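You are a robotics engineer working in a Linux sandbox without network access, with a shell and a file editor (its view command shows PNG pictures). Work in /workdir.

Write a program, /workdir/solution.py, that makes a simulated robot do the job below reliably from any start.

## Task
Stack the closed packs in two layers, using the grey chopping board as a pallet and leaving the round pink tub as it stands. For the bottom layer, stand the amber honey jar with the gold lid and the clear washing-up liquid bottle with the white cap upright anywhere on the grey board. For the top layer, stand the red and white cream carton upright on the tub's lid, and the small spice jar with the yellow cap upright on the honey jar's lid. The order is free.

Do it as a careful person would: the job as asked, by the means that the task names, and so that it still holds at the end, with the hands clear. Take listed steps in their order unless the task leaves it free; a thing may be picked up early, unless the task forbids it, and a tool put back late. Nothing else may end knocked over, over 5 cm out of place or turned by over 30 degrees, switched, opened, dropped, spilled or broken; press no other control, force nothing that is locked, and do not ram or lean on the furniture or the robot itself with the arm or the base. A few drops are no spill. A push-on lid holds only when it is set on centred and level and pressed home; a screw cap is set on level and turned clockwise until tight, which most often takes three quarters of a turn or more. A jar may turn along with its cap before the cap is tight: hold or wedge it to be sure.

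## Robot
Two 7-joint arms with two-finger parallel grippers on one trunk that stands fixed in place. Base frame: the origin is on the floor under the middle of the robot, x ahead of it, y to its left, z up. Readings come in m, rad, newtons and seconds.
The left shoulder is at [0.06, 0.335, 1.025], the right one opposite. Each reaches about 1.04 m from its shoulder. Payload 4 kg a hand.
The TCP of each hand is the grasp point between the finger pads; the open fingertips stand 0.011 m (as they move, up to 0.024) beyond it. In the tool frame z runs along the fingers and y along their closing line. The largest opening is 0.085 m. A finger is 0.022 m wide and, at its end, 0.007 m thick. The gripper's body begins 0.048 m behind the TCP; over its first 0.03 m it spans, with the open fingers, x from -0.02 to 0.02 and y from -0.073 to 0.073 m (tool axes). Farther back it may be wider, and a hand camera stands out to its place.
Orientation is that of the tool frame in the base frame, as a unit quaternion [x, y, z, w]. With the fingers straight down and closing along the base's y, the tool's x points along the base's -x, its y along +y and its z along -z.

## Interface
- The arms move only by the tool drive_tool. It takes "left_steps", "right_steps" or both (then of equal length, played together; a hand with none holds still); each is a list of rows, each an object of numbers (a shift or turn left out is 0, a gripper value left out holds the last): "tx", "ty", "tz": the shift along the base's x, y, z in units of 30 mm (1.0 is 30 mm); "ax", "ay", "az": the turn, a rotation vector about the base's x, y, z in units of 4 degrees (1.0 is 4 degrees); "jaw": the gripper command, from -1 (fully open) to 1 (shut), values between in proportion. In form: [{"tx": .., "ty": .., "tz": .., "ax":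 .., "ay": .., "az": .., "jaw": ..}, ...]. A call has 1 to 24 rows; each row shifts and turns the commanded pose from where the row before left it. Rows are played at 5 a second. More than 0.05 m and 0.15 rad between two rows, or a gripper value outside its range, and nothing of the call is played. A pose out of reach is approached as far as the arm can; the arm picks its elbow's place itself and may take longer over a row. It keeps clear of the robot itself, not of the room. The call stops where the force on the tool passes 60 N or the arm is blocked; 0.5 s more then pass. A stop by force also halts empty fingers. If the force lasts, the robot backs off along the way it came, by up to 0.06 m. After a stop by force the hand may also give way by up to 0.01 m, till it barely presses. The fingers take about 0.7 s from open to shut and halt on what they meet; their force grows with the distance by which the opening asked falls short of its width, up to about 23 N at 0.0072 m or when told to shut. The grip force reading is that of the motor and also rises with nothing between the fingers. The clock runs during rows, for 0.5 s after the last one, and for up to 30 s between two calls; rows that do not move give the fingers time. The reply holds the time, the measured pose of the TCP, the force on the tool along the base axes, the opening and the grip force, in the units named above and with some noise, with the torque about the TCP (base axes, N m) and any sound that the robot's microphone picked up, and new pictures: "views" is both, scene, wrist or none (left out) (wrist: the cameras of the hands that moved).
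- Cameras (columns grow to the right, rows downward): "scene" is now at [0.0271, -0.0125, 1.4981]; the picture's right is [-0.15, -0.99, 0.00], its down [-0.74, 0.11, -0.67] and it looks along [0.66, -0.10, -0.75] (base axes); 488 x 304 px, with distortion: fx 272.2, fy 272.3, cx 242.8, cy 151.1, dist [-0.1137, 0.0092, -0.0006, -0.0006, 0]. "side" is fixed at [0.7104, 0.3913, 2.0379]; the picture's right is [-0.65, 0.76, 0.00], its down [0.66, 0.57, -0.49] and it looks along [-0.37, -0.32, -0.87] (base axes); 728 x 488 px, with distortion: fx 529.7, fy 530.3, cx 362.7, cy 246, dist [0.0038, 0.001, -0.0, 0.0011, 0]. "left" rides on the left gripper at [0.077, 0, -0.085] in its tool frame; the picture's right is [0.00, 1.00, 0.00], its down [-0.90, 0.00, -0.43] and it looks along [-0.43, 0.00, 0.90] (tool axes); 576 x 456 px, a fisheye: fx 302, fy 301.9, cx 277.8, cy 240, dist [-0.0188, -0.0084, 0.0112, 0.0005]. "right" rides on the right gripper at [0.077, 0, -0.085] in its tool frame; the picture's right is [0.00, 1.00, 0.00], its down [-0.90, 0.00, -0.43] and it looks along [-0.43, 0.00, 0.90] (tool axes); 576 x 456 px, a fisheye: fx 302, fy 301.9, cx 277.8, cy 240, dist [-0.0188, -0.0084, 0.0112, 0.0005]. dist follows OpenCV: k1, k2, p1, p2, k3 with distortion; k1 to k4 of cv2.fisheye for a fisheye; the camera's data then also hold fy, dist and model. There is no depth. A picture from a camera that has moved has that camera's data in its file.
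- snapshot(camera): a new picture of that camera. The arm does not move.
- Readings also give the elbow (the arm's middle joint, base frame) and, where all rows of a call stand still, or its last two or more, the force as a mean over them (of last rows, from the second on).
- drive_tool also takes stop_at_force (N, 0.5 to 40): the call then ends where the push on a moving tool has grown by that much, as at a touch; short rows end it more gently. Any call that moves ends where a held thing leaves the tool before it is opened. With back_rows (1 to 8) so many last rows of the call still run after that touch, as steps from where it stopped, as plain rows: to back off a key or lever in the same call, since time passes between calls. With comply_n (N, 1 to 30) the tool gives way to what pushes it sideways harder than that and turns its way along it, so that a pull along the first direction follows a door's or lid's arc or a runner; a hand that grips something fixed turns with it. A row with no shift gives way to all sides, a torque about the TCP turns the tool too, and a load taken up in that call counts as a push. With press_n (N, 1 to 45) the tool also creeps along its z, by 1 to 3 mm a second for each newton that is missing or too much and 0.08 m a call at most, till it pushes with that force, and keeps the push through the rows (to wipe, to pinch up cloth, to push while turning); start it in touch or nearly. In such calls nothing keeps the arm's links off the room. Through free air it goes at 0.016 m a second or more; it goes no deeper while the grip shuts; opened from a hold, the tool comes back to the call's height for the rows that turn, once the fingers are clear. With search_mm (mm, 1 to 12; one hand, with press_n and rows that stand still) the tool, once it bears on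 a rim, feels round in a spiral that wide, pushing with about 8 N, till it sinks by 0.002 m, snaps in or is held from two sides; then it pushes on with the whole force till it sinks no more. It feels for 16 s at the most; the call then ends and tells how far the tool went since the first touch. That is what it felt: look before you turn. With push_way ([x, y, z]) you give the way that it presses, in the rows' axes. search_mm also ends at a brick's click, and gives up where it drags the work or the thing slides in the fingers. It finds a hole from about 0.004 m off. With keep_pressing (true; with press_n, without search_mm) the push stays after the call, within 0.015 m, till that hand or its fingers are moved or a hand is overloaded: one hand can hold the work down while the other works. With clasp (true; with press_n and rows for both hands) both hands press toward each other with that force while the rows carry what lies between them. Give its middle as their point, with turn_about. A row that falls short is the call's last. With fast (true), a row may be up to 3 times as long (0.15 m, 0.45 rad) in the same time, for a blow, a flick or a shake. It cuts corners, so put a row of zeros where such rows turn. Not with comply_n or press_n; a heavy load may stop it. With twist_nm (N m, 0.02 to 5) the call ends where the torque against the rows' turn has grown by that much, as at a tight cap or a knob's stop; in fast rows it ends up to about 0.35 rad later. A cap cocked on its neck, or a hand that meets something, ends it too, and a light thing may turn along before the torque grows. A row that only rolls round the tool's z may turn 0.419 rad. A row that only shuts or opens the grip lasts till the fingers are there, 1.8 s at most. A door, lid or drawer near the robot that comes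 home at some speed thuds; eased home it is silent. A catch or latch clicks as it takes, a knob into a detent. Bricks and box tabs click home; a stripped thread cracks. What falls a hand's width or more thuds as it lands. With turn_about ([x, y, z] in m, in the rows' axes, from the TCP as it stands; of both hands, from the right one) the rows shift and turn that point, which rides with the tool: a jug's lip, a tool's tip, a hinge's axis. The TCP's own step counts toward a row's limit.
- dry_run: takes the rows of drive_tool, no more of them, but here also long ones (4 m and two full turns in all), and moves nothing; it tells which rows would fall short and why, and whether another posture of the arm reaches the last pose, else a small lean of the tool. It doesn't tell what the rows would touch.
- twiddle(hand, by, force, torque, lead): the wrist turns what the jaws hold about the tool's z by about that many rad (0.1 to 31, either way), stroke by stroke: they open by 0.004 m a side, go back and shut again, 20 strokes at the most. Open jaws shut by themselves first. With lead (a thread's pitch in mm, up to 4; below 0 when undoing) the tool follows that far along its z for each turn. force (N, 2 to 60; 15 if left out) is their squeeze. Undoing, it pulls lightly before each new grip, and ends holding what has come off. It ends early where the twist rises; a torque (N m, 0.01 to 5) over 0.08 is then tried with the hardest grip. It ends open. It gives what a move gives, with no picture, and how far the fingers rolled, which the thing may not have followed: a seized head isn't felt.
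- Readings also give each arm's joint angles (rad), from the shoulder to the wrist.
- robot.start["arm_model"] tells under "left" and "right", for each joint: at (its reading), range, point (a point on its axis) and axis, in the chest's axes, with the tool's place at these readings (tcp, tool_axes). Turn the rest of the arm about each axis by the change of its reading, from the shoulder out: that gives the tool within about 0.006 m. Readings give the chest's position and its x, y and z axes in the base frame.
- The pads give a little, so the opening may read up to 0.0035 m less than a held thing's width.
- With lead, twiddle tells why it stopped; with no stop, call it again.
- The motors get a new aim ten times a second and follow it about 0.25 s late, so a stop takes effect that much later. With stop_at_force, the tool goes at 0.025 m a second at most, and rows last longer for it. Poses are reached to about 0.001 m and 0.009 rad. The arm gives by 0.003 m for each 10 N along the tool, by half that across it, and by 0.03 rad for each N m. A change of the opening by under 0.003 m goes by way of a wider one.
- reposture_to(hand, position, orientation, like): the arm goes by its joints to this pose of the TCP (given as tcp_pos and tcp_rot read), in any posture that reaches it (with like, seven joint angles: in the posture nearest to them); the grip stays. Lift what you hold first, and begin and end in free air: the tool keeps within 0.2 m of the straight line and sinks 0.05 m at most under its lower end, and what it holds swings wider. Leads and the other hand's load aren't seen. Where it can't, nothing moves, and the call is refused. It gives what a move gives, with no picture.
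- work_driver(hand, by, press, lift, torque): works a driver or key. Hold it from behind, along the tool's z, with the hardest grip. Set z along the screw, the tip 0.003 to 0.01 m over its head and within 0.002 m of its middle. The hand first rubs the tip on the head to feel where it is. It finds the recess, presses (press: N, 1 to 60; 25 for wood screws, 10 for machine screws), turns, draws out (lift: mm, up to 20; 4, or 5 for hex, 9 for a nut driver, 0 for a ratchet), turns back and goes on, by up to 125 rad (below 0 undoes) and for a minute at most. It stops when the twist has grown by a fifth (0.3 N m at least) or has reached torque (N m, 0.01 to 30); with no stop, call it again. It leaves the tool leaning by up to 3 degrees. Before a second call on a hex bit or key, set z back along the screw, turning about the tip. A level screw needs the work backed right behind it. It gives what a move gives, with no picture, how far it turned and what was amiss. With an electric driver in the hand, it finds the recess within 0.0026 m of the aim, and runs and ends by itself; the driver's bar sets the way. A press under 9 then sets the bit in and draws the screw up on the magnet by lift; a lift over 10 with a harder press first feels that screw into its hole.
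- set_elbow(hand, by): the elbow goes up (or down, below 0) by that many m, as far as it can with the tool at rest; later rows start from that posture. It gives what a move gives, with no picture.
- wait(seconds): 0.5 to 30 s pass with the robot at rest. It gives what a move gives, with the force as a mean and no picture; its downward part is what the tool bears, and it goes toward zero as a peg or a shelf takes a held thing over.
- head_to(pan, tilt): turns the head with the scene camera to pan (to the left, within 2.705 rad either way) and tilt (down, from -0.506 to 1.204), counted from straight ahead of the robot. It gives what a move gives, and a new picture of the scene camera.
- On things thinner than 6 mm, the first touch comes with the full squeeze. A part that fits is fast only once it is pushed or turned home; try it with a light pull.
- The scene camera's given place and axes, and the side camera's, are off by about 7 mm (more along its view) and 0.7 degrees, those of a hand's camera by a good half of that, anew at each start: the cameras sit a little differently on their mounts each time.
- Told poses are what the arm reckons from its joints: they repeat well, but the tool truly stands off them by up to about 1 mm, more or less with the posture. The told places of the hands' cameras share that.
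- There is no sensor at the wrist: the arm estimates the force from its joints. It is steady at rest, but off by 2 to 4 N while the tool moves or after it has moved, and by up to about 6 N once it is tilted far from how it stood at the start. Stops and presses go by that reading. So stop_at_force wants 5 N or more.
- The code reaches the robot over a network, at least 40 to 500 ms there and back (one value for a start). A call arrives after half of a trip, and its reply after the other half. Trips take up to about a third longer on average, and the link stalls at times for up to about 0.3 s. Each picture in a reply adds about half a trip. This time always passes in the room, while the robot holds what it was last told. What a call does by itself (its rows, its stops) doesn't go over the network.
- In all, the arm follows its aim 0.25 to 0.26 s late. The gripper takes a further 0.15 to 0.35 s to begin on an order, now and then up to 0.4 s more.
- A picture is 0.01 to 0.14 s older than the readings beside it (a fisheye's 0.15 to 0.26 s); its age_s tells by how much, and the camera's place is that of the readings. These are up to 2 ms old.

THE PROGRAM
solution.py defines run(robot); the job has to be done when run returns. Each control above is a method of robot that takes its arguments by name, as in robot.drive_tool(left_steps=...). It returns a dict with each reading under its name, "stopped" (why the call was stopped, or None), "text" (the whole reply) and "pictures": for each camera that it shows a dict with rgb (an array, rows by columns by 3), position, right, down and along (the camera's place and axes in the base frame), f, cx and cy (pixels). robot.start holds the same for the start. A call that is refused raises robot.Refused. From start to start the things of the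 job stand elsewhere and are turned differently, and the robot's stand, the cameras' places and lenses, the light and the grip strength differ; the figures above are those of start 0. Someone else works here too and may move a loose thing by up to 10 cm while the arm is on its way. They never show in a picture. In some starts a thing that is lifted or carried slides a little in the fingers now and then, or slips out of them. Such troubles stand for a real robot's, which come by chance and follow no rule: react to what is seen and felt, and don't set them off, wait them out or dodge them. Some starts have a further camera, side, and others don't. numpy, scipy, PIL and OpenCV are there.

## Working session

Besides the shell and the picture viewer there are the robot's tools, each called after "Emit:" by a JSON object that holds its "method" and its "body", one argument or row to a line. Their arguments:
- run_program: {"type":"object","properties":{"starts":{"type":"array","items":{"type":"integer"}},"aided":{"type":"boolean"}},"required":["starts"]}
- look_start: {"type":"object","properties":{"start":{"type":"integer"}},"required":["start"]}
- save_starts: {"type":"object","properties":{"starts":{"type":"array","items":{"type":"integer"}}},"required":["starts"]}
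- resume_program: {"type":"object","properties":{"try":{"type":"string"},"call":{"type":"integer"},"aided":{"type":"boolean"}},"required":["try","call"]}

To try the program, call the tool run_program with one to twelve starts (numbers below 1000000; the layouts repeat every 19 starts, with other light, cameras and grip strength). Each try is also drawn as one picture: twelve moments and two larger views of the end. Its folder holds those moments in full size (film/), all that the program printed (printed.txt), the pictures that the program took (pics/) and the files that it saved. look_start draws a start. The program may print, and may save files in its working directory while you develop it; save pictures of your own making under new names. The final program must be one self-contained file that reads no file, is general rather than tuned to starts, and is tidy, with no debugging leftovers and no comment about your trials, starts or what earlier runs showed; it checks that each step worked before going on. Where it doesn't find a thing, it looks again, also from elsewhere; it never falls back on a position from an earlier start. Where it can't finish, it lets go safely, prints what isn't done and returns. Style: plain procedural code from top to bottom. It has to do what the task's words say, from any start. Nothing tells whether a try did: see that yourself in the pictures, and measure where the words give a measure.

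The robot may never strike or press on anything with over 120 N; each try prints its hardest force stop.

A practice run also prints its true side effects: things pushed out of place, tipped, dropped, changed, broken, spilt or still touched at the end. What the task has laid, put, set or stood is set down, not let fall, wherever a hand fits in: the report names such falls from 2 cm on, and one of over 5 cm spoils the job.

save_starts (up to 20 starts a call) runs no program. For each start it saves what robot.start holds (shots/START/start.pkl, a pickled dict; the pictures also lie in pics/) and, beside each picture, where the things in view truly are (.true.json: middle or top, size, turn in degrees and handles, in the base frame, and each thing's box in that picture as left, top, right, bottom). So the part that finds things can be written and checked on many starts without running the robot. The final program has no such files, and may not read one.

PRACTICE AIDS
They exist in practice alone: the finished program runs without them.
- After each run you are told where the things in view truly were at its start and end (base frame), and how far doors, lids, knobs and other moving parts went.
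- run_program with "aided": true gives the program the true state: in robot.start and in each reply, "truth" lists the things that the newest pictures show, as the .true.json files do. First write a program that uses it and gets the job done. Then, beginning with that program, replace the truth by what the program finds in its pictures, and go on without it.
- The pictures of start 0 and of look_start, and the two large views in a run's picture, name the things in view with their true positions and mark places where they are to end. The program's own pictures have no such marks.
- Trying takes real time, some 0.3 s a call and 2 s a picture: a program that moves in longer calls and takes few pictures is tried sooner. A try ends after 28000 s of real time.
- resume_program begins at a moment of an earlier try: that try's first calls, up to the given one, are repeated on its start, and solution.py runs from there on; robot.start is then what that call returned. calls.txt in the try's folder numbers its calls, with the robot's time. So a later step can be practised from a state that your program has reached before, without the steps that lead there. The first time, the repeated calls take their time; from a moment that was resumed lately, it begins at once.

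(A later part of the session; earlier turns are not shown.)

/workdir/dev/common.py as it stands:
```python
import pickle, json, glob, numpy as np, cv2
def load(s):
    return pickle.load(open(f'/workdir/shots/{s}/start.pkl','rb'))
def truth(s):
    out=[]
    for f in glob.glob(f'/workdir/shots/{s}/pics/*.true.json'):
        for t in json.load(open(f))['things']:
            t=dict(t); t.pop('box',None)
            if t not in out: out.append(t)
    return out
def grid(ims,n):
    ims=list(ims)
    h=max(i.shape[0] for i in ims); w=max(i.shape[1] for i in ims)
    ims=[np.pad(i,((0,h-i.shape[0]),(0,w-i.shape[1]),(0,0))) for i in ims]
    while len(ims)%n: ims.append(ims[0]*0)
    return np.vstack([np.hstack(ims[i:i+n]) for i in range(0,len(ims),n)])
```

View /workdir/dev/a.png

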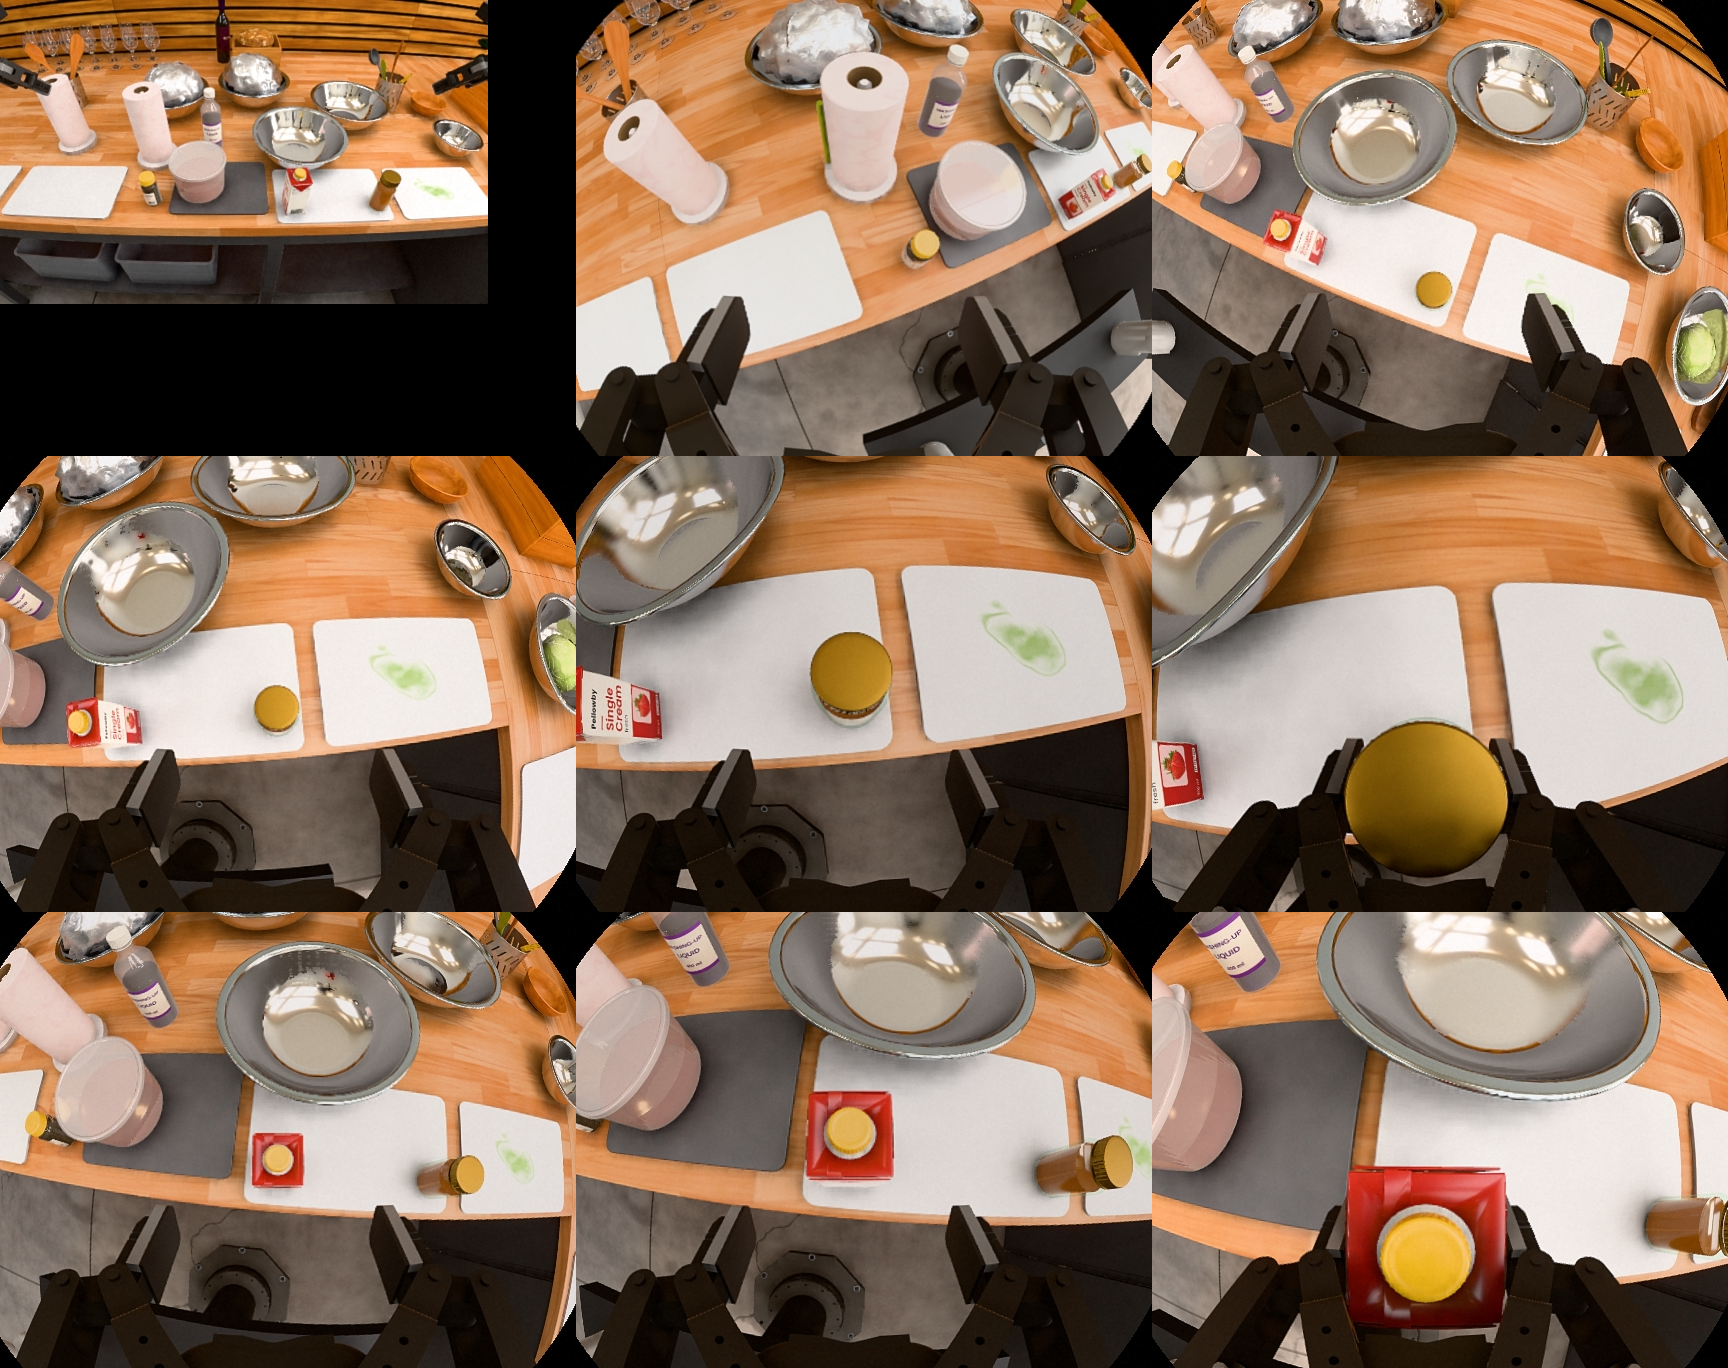

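View /workdir/dev/b.png

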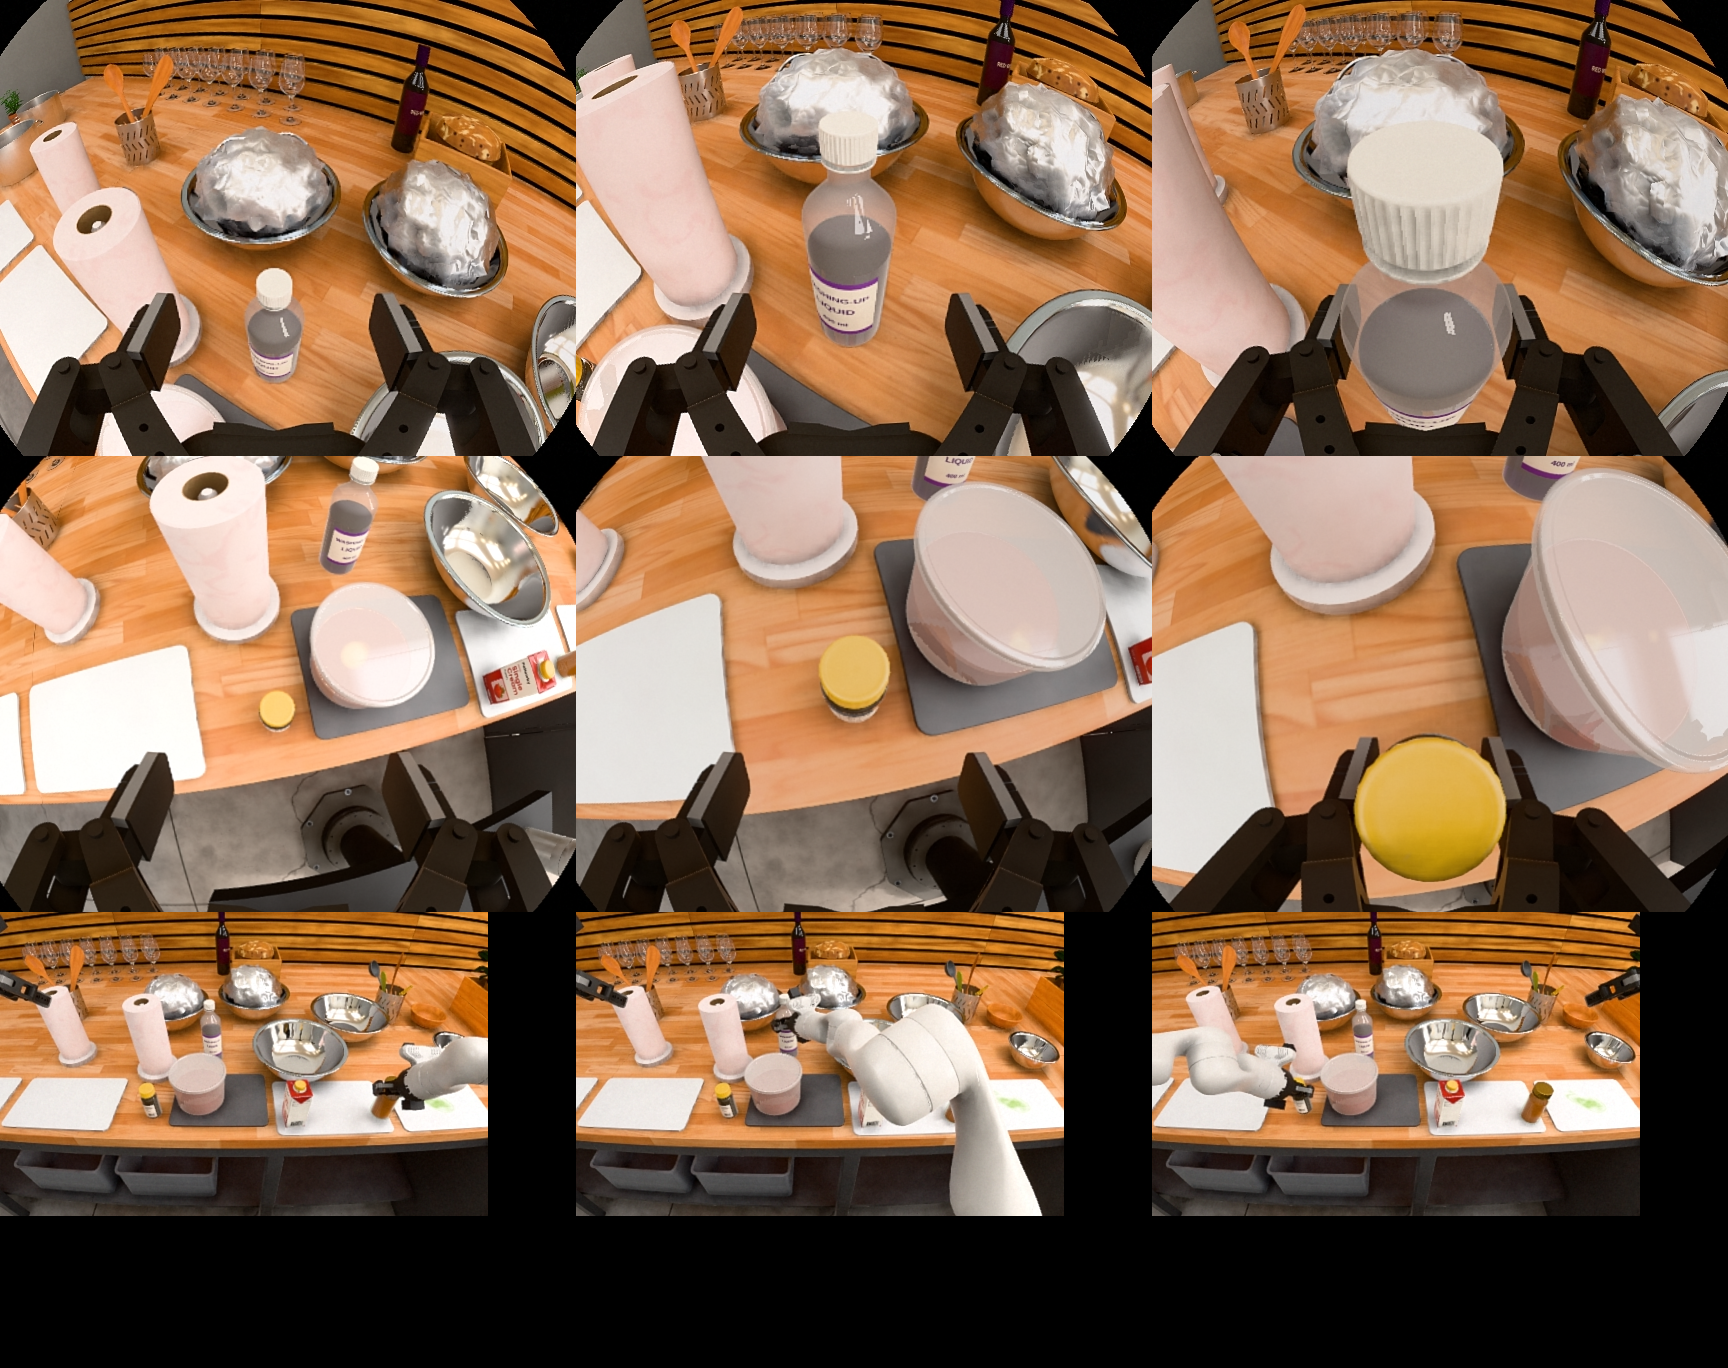

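```bash
cd /workdir/dev; cat >> common.py <<'E'
def project(pic, pts):
    v = (np.asarray(pts, float) - pic['position']) @ np.array([pic['right'], pic['down'], pic['along']]).T
    x, y, z = v[..., 0], v[..., 1], v[..., 2]
    k = pic['dist']
    if pic['model'] == 'fisheye':
        r = np.hypot(x, y) + 1e-12
        t = np.arctan2(r, z); t2 = t*t
        s = t*(1+t2*(k[0]+t2*(k[1]+t2*(k[2]+t2*k[3]))))/r
        a, b = x*s, y*s
    else:
        x, y = x/np.maximum(z,1e-3), y/np.maximum(z,1e-3); r2 = np.minimum(x*x+y*y,3)
        s = 1+r2*(k[0]+r2*(k[1]+r2*k[4]))
        a = x*s+2*k[2]*x*y+k[3]*(r2+2*x*x); b = y*s+k[2]*(r2+2*y*y)+2*k[3]*x*y
    return np.stack([pic['cx']+pic['f']*a, pic['cy']+pic['fy']*b], -1)
def ortho(pic, z, x0, x1, y0, y1, step):
    X, Y = np.meshgrid(np.arange(x1, x0, -step), np.arange(y1, y0, -step), indexing='ij')
    uv = project(pic, np.stack([X, Y, np.full_like(X, z)], -1)).astype(np.float32)
    return cv2.remap(pic['rgb'], uv[..., 0], uv[..., 1], cv2.INTER_LINEAR)
def ray(pic, uv):
    K=np.array([[pic['f'],0,pic['cx']],[0,pic['fy'],pic['cy']],[0,0,1]])
    uv=np.array(uv,float).reshape(-1,1,2)
    n=(cv2.fisheye.undistortPoints(uv,K,np.array(pic['dist'],float)) if pic['model']=='fisheye' else cv2.undistortPoints(uv,K,np.array(pic['dist'],float)))[:,0]
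    d=n[:,:1]*pic['right']+n[:,1:]*pic['down']+np.array(pic['along'])
    return d/np.linalg.norm(d,axis=1,keepdims=True)
def onplane(pic,uv,z):
    d=ray(pic,uv); return pic['position']+d*((z-pic['position'][2])/d[:,2:])
E
cat > m1.py <<'E'
from common import *
from scipy.optimize import minimize
from scipy.ndimage import map_coordinates
L=pickle.load(open('../runs/002_start0/log.pkl','rb'))
for tag,r in L:
    print(tag,[t['centre'] for t in r['truth'] if 'honey' in t['name']],list(r['pictures']),len(r['truth'])) if 'honey' in tag or tag in('back',) else 0
names={}
for tag,r in L:
    for t in r['truth']: names[t['name']+str(t['size'])]=t
for t in names.values(): print(t)
pics=[L[i][1]['pictures'][c] for i,c in ((2,'left'),(3,'right'),(4,'right'),(10,'right'))]
pts={0:[(1010-576,55),(993-576,75),(1098-576,138),(1080-576,153),(1040-576,135),(1060-576,78)],1:[(1370-1152,72),(1293-1152,140),(1457-1152,145),(1375-1152,204)],2:[(165,502-456),(58,610-456),(229,560-456),(120,664-456)],3:[(320,942-912),(216,1015-912),(419,1030-912),(320,1103-912)]}
from scipy.optimize import least_squares
def res(v):
    return np.concatenate([np.linalg.norm(onplane(pics[i],p,v[2])[:,:2]-v[:2],axis=1)-v[3] for i,p in pts.items()])
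s=least_squares(res,[0.75,-0.18,1.0,0.15]); print(s.x,np.abs(s.fun).max())
ims=[ortho(p,0.9,0.35,1.2,-0.7,0.7,0.0016)[...,::-1].copy() for p in pics[:2]]
for im in ims:
    for x in np.arange(0.4,1.2,0.1): cv2.line(im,(0,int((1.2-x)/0.0016)),(2000,int((1.2-x)/0.0016)),(255,0,0),1)
    for y in np.arange(-0.6,0.7,0.1): cv2.line(im,(int((0.7-y)/0.0016),0),(int((0.7-y)/0.0016),2000),(255,0,0) if abs(y)>.01 else (0,255,0),1)
cv2.imwrite('a.png',grid(ims,2))
for s in range(6):
    d=load(s)
    from scipy.spatial.transform import Rotation as Rot
    for h in ('left','right'):
        R=Rot.from_quat(d[h+'_tcp_rot']).as_matrix(); p=d['pictures'][h]
        print(s,h,np.round(R.T@(p['position']-d[h+'_tcp_pos']),4),np.round(R.T@p['along'],4),p['f'],p['cx'],p['cy'],p['dist'])
E
python3 m1.py
```

```text
jar of honey high [[0.49, -0.374, 0.964]] ['right'] 14
jar of honey pre [[0.49, -0.374, 0.964]] ['right'] 14
jar of honey at [[0.49, -0.374, 0.964]] ['right'] 14
jar of honey lifted [[0.489, -0.374, 0.985]] ['scene', 'right'] 15
back [[0.49, -0.375, 0.964]] [] 14
back [[0.49, -0.375, 0.964]] [] 16
back [[0.49, -0.375, 0.964]] [] 16
back [[0.49, -0.375, 0.964]] [] 15
{'name': 'bottle of washing-up liquid', 'centre': [0.755, 0.099, 1.006], 'size': [0.062, 0.062, 0.213], 'yaw': -84.0, 'tilt': 0, 'foot_top_z': [0.9, 1.113]}
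{'name': 'grey chopping board', 'top': [0.57, 0.065, 0.908], 'size': [0.23, 0.16], 'yaw': -90.0}
{'name': 'jar of honey', 'centre': [0.49, -0.375, 0.964], 'size': [0.056, 0.056, 0.113], 'yaw': -129.0, 'tilt': 0, 'foot_top_z': [0.908, 1.021]}
{'name': 'single cream carton', 'centre': [0.489, -0.137, 0.974], 'size': [0.057, 0.057, 0.133], 'yaw': 4.0, 'tilt': 0, 'foot_top_z': [0.908, 1.041]}
{'name': 'lid', 'centre': [0.57, 0.12, 1.009], 'size': [0.156, 0.156, 0.01], 'yaw': -90.0, 'tilt': 0, 'foot_top_z': [1.004, 1.014]}
{'name': 'spice jar', 'centre': [0.515, 0.247, 0.95], 'size': [0.043, 0.043, 0.1], 'yaw': 180.0, 'tilt': 0, 'foot_top_z': [0.9, 1.0]}
{'name': 'lid', 'centre': [0.489, -0.137, 1.039], 'size': [0.027, 0.027, 0.011], 'yaw': 4.0, 'tilt': 0, 'foot_top_z': [1.033, 1.044]}
{'name': 'lid', 'centre': [0.49, -0.375, 1.017], 'size': [0.047, 0.047, 0.015], 'yaw': -129.0, 'tilt': 0, 'foot_top_z': [1.009, 1.024]}
{'name': 'second board on the long bench', 'centre': [0.537, -0.25, 0.904], 'size': [0.32, 0.195, 0.008], 'yaw': -90.0, 'tilt': 0, 'foot_top_z': [0.9, 0.908]}
{'name': 'far board on the long bench', 'centre': [0.55, 0.53, 0.904], 'size': [0.34, 0.2, 0.008], 'yaw': -90.0, 'tilt': 0, 'foot_top_z': [0.9, 0.908]}
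{'name': 'lid', 'centre': [0.515, 0.247, 0.994], 'size': [0.039, 0.039, 0.018], 'yaw': 180.0, 'tilt': 0, 'foot_top_z': [0.985, 1.003]}
{'name': 'far kitchen roll', 'centre': [0.699, 0.276, 1.035], 'size': [0.104, 0.104, 0.228], 'yaw': 60.0, 'tilt': 0, 'foot_top_z': [0.921, 1.149]}
{'name': 'first board on the long bench', 'centre': [0.537, -0.595, 0.904], 'size': [0.31, 0.195, 0.008], 'yaw': -90.0, 'tilt': 0, 'foot_top_z': [0.9, 0.908]}
{'name': 'wide steel bowl', 'centre': [0.713, -0.18, 0.947], 'size': [0.296, 0.296, 0.095], 'yaw': -90.0, 'tilt': 0, 'foot_top_z': [0.9, 0.995]}
{'name': 'grey chopping board', 'centre': [0.57, 0.065, 0.904], 'size': [0.27, 0.2, 0.008], 'yaw': -90.0, 'tilt': 0, 'foot_top_z': [0.9, 0.908]}
{'name': 'tub of beetroot dip', 'centre': [0.57, 0.12, 0.959], 'size': [0.148, 0.148, 0.102], 'yaw': -90.0, 'tilt': 0, 'foot_top_z': [0.908, 1.01]}
{'name': 'lid', 'centre': [0.755, 0.099, 1.107], 'size': [0.031, 0.031, 0.018], 'yaw': -84.0, 'tilt': 0, 'foot_top_z': [1.098, 1.116]}
{'name': 'far kitchen roll holder', 'centre': [0.699, 0.276, 1.02], 'size': [0.134, 0.134, 0.241], 'yaw': 60.0, 'tilt': 0, 'foot_top_z': [0.9, 1.141]}
{'name': 'roast wrapped in foil', 'centre': [0.989, 0.274, 1.01], 'size': [0.251, 0.244, 0.178], 'yaw': 52.0, 'tilt': 11, 'foot_top_z': [0.893, 1.127]}
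{'name': 'steel bowl with a foil parcel', 'centre': [0.994, 0.277, 0.947], 'size': [0.296, 0.296, 0.095], 'yaw': -90.0, 'tilt': 0, 'foot_top_z': [0.9, 0.995]}
[ 0.70934001 -0.17838185  0.99269262  0.14318726] 0.019826379157104973
0 left [ 0.0771 -0.0001 -0.0854] [-0.4299  0.001   0.9028] 302.0 277.8 240.0 [-0.0188 -0.0084  0.0112  0.0005]
0 right [ 0.078  -0.0006 -0.0847] [-4.296e-01  8.000e-04  9.030e-01] 302.0 277.8 240.0 [-0.0188 -0.0084  0.0112  0.0005]
1 left [ 0.0771  0.0005 -0.0855] [-4.285e-01  3.000e-04  9.035e-01] 302.0 277.8 240.0 [-0.0188 -0.0084  0.0112  0.0005]
1 right [ 0.0758  0.0015 -0.0847] [-4.294e-01 -1.000e-04  9.031e-01] 302.0 277.8 240.0 [-0.0188 -0.0084  0.0112  0.0005]
2 left [ 0.0769  0.     -0.0852] [-0.4311  0.0022  0.9022] 302.0 277.8 240.0 [-0.0188 -0.0084  0.0112  0.0005]
2 right [ 0.0772  0.001  -0.0847] [-0.4303  0.0012  0.9027] 302.0 277.8 240.0 [-0.0188 -0.0084  0.0112  0.0005]
3 left [ 0.0769 -0.0001 -0.0851] [-0.4305  0.0028  0.9026] 302.0 277.8 240.0 [-0.0188 -0.0084  0.0112  0.0005]
3 right [ 0.0779  0.001  -0.0847] [-0.4308  0.0031  0.9024] 302.0 277.8 240.0 [-0.0188 -0.0084  0.0112  0.0005]
4 left [ 0.0767  0.0003 -0.0854] [-0.43    0.0011  0.9028] 302.0 277.8 240.0 [-0.0188 -0.0084  0.0112  0.0005]
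4 right [ 0.0759 -0.001  -0.0847] [-0.4301  0.0011  0.9028] 302.0 277.8 240.0 [-0.0188 -0.0084  0.0112  0.0005]
5 left [ 0.0766 -0.     -0.0854] [-0.4294  0.0019  0.9032] 302.0 277.8 240.0 [-0.0188 -0.0084  0.0112  0.0005]
5 right [ 0.076   0.0013 -0.0847] [-4.301e-01  7.000e-04  9.028e-01] 302.0 277.8 240.0 [-0.0188 -0.0084  0.0112  0.0005]
```

View /workdir/dev/a.png

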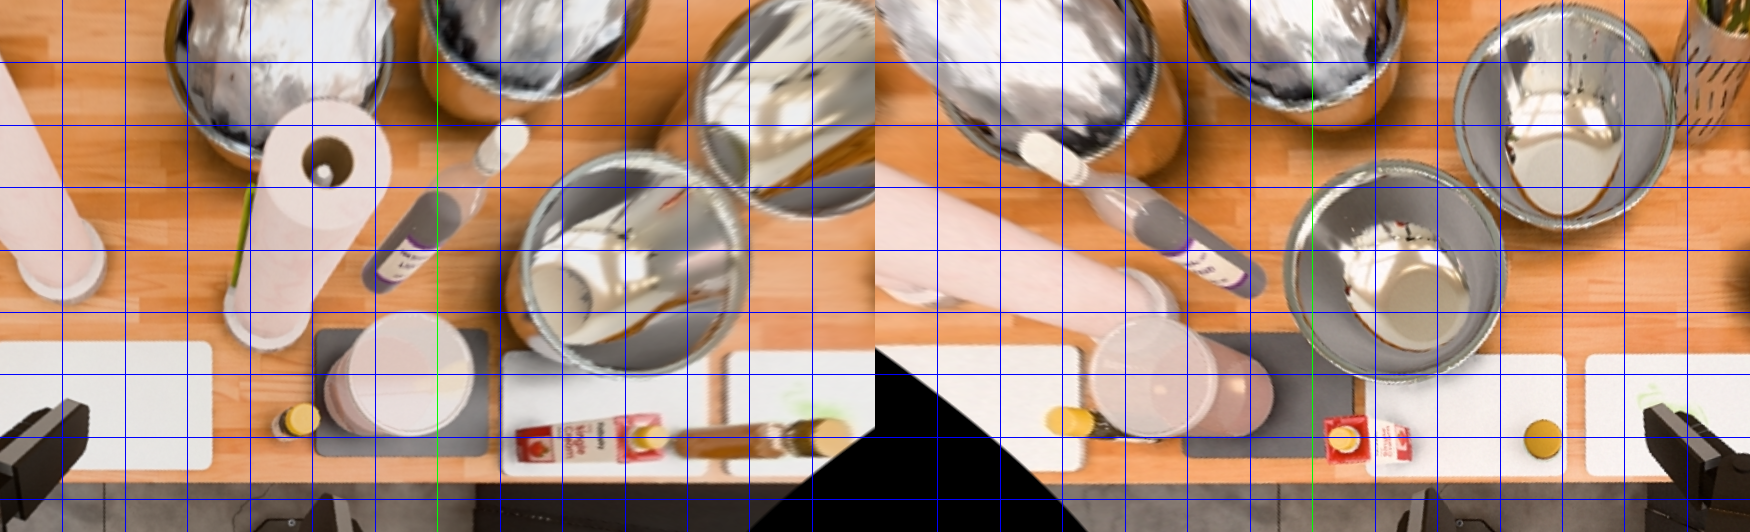

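```bash
cd /workdir
cat > solution.py <<'E'
import pickle
import numpy as np
from scipy.spatial.transform import Rotation as Rot

SHOULDER = {'left': np.array([0.06, 0.335, 1.025]), 'right': np.array([0.06, -0.335, 1.025])}
UP = np.array([0, 0, 1.0])
PACKS = {
    'bottle': dict(radius=0.031, height=0.216, grip=0.135, pitches=(22, 28, 16), true='bottle of washing-up liquid'),
    'carton': dict(radius=0.040, height=0.136, grip=0.100, pitches=(50, 42, 35, 58), true='single cream carton'),
    'honey': dict(radius=0.028, height=0.116, grip=0.080, pitches=(50, 42, 35, 58), true='jar of honey'),
    'spice': dict(radius=0.0215, height=0.103, grip=0.066, pitches=(50, 42, 35, 58), true='spice jar'),
}
LOG = []
S = {}

def aim(az, pitch):
    a, p = np.radians(az), np.radians(pitch)
    z = np.array([np.cos(p)*np.cos(a), np.cos(p)*np.sin(a), -np.sin(p)])
    x = np.array([np.sin(p)*np.cos(a), np.sin(p)*np.sin(a), np.cos(p)])
    return np.column_stack([x, np.cross(z, x), z])

def keep(r, tag):
    if 'time_s' in r: S['r'] = r
    LOG.append((tag, r))
    for t in r['truth']:
        for n, p in PACKS.items():
            if t['name'] == p['true']:
                S[n] = dict(foot=np.array([*t['centre'][:2], t['centre'][2]-t['size'][2]/2]), yaw=t['yaw'], tilt=t['tilt'])
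        if t['name'] == 'grey chopping board': S['board'] = np.array(t.get('centre', t.get('top')))[:2]
    if r['stopped']: print('   STOP', tag, r['stopped'])
    for l in r['text'].split('\n'):
        if 'sound' in l or 'heard' in l: print('   ', tag, l)
    return r

def pose(h):
    return np.array(S['r'][h+'_tcp_pos']), Rot.from_quat(S['r'][h+'_tcp_rot']).as_matrix()

def follow(robot, h, poses, step=0.03, views='none', tag='', **kw):
    p0, R0 = pose(h); rows = []
    for p, R in poses:
        d = p-p0; w = Rot.from_matrix(R@R0.T).as_rotvec()
        n = int(max(np.ceil(np.linalg.norm(d)/step), np.ceil(np.linalg.norm(w)/0.12), 1))
        rows += [dict(zip(['tx','ty','tz','ax','ay','az'], map(float, np.r_[d/n/0.03, np.degrees(w)/n/4])))]*n
        p0, R0 = p, R
    if views != 'none': rows += [{}]*2
    while rows:
        r = keep(robot.drive_tool(**{h+'_steps': rows[:24]}, views=views if len(rows) <= 24 else 'none', **kw), tag); rows = rows[24:]
        if r['stopped']: break
    return r

def hand_balls(w):
    b = [(0, 0, z, r) for z, r in ((-.085, .04), (-.13, .045), (-.18, .048), (-.23, .05), (-.3, .06))]+[(.077, 0, -.1, .028)]
    for s in (1, -1):
        b += [(0, s*(w/2+.004), .006, .012), (0, s*(w/2+.008), -.014, .014), (0, s*(w/2+.012), -.035, .018), (0, s*.052, -.064, .026), (.06, s*.028, -.165, .028)]
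    return np.array(b)

def gap(pts, radii, obstacles):
    o = np.array(obstacles)
    side = np.linalg.norm(pts[..., None, :2]-o[:, :2], axis=-1)-o[:, 2]
    over = pts[..., None, 2]-o[:, 3]
    d = np.hypot(np.maximum(side, 0), np.maximum(over, 0))+np.minimum(np.maximum(side, over), 0)
    return (d.min(-1)-radii).min(-1)

def obstacles(skip):
    b = S['board']
    o = [(b[0], b[1]+.055, .078, 1.014), (b[0]+.143, b[1]-.245, .148, .995), (b[0]+.129, b[1]+.211, .052, 1.149), (b[0]+.129, b[1]+.211, .067, .921), (0.7, 0, 2, .908)]
    return o+[(*S[n]['foot'][:2], p['radius'], S[n]['foot'][2]+p['height']) for n, p in PACKS.items() if n != skip]

def best_az(h, tcp, pitch, obs, yaw=None):
    d = tcp-SHOULDER[h]; nat = np.degrees(np.arctan2(d[1], d[0]))
    opts = nat+np.arange(-60, 61, 5) if yaw is None else nat+(yaw-nat+45) % 90-45+np.array([-90, 0, 90])
    B = hand_balls(.085); best = (1e9, 0, 0, 0)
    for az in opts:
        R = aim(az, pitch)
        reach = np.linalg.norm(tcp-.31*R[:, 2]-SHOULDER[h]); near = np.linalg.norm(tcp-.41*R[:, 2]-SHOULDER[h])
        g = min(gap(tcp-s*R[:, 2]+B[:, :3]@R.T, B[:, 3], obs) for s in np.arange(0, .11, .02))
        cost = ((az-nat)/40)**2+(max(0, .025-g)/.008)**2+(max(0, reach-.68)/.015)**2+(max(0, .31-min(reach, near))/.02)**2
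        best = min(best, (cost, az, g, reach))
    return best

def route(name, a, b, az_a, az_b, pitch, obs):
    P = PACKS[name]; o = np.array(obs); B = hand_balls(2*P['radius'])
    best = None
    d = b[:2]-a[:2]; L = np.linalg.norm(d); nrm = np.array([-d[1], d[0]])/L
    t = np.linspace(0, 1, 30)
    Rs = np.array([aim(az_a+(az_b-az_a)*u, pitch) for u in t])
    off = np.einsum('nij,bj->nbi', Rs, B[:, :3])
    for u in (.2, .35, .5, .65, .8):
        for v in np.arange(-.12, .121, .01):
            via = a[:2]+u*d+v*nrm
            xy = np.column_stack([np.interp(t, [0, u, 1], [a[i], via[i], b[i]]) for i in (0, 1)])
            side = np.linalg.norm(xy[:, None]-o[:, :2], axis=-1)-o[:, 2]-P['radius']
            need = np.where(side < .016, o[:, 3], 0).max(1)
            side = np.linalg.norm((xy[:, None]+off[..., :2])[:, :, None]-o[:, :2], axis=-1)-o[:, 2]-B[:, 3:]
            need = np.maximum(need, np.where(side < .01, o[:, 3]+B[:, 3:]-off[..., 2:]-P['grip'], 0).max((1, 2)))+.014
            ln = np.linalg.norm(np.diff(xy, axis=0), axis=1)
            cost = (ln*(1+20*(need[1:]-.9)+300*np.maximum(0, S['board'][0]-.09-xy[1:, 0]))).sum()+2*need.max()
            if best is None or cost < best[0]: best = (cost, xy, need)
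    _, xy, need = best
    z = np.minimum(np.maximum.accumulate(need), np.maximum.accumulate(need[::-1])[::-1])
    path = []
    for i in range(len(t)):
        zs = [max(z[max(i-1, 0)], z[i]), max(z[i], z[min(i+1, len(t)-1)])]
        for q in (zs if zs[0] != zs[1] else zs[:1]): path.append((np.r_[xy[i], q+P['grip']], Rs[i]))
    return path

def park(h):
    s = 1 if h == 'left' else -1
    return np.array([.46, s*.34, 1.31]), aim(-s*25, 48)

def survey(robot, tag):
    for c in ('scene', 'left', 'right'): keep(robot.snapshot(camera=c), tag)

def transfer(robot, name, h, target):
    P = PACKS[name]
    def say(w):
        print(f"{S['r']['time_s']:6.1f} {name} {w} foot {np.round(S[name]['foot'],3)} tilt {S[name]['tilt']} rel {np.round(S[name]['foot']-pose(h)[0],3)} w {S['r'][h+'_gripper_width']} gf {S['r'][h+'_gripper_force']} F {S['r'][h+'_ft_force']}")
    for k in range(4):
        obs = obstacles(name); foot = S[name]['foot']; tcp = foot+P['grip']*UP
        plans = []
        for i, pitch in enumerate(P['pitches']):
            a = best_az(h, tcp, pitch, obs, S[name]['yaw'] if name == 'carton' else None); b = best_az(h, target()+P['grip']*UP, pitch, obs)
            plans.append((a[0]+b[0]+.4*i, pitch, a, b))
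        _, pitch, a, b = min(plans); print(name, 'plan', pitch, np.round(a, 3), np.round(b, 3))
        R = aim(a[1], pitch); pre = tcp-.1*R[:, 2]
        follow(robot, h, ([] if k == 0 else [(np.r_[pose(h)[0][:2], 1.22], pose(h)[1])])+[(np.r_[pre[:2], 1.22], R), (pre, R)], views='wrist', tag=name+' pre')
        if np.linalg.norm(S[name]['foot']-foot) > .004: say(f'MOVED before pre from {foot}'); continue
        follow(robot, h, [(tcp, R)], step=.015, views='wrist', tag=name+' at')
        if np.linalg.norm(S[name]['foot']-foot) > .004:
            say(f'MOVED in approach from {foot}'); follow(robot, h, [(pre, R)]); continue
        break
    keep(robot.drive_tool(**{h+'_steps': [{'jaw': 1}]}), 'shut'); say('shut')
    r = follow(robot, h, [(tcp+.02*UP, R)], step=.008, views='wrist', tag=name+' lifted'); say('lifted')
    if not r['stopped']:
        r = follow(robot, h, route(name, foot, target(), a[1], b[1], pitch, obs), step=.02, views='both', tag=name+' carried'); say('carried')
    if r['stopped'] or S['r'][h+'_gripper_width'] < .02:
        keep(robot.drive_tool(**{h+'_steps': [{}]*3}, views='both'), name+' lost'); say('LOST'); print(r['text'])
        ok = False
    else:
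        R = aim(b[1], pitch); rel = S[name]['foot']-pose(h)[0]; end = target()-rel
        follow(robot, h, [(end+.008*UP, R)], step=.008)
        follow(robot, h, [(end-.008*UP, R)], step=.0012, stop_at_force=6, tag='down'); say('down')
        ok = True
    keep(robot.drive_tool(**{h+'_steps': [{'jaw': -1}]}), 'open')
    p, R = pose(h); pre = p-.1*R[:, 2]
    follow(robot, h, [(pre, R)], step=.02, views='wrist', tag=name+' left'); say('left'); print('   target', target(), S['r'][h+'_joint angles'])
    follow(robot, h, [(np.r_[pre[:2], 1.24], R), park(h)], tag='park')
    survey(robot, name+' survey')
    return ok

def run(robot):
    keep(robot.start, 'start')
    try:
        for h in SHOULDER:
            p, R = park(h)
            keep(robot.reposture_to(hand=h, position=list(p), orientation=list(Rot.from_matrix(R).as_quat())), 'rep')
        keep(robot.head_to(pan=0, tilt=0.72), 'survey')
        for h in SHOULDER: keep(robot.snapshot(camera=h), 'survey')
        b = S['board']
        for name, h, target in (('bottle', 'right', lambda: np.r_[b+[.048, -.075], .908]), ('carton', 'right', lambda: np.r_[b+[0, .055], 1.014]),
                                ('honey', 'right', lambda: np.r_[b+[-.05, -.085], .908]), ('spice', 'left', lambda: S['honey']['foot']+.116*UP)):
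            for k in range(3):
                if S[name]['tilt'] > 10: print(name, 'LIES'); break
                if transfer(robot, name, h, target): break
    finally:
        pickle.dump(LOG, open('log.pkl', 'wb'))
E
cp solution.py dev/aided1.py; df -h /workdir | tail -1
```

```text
/dev/vda        252G  1.5G   80G   2% /
```

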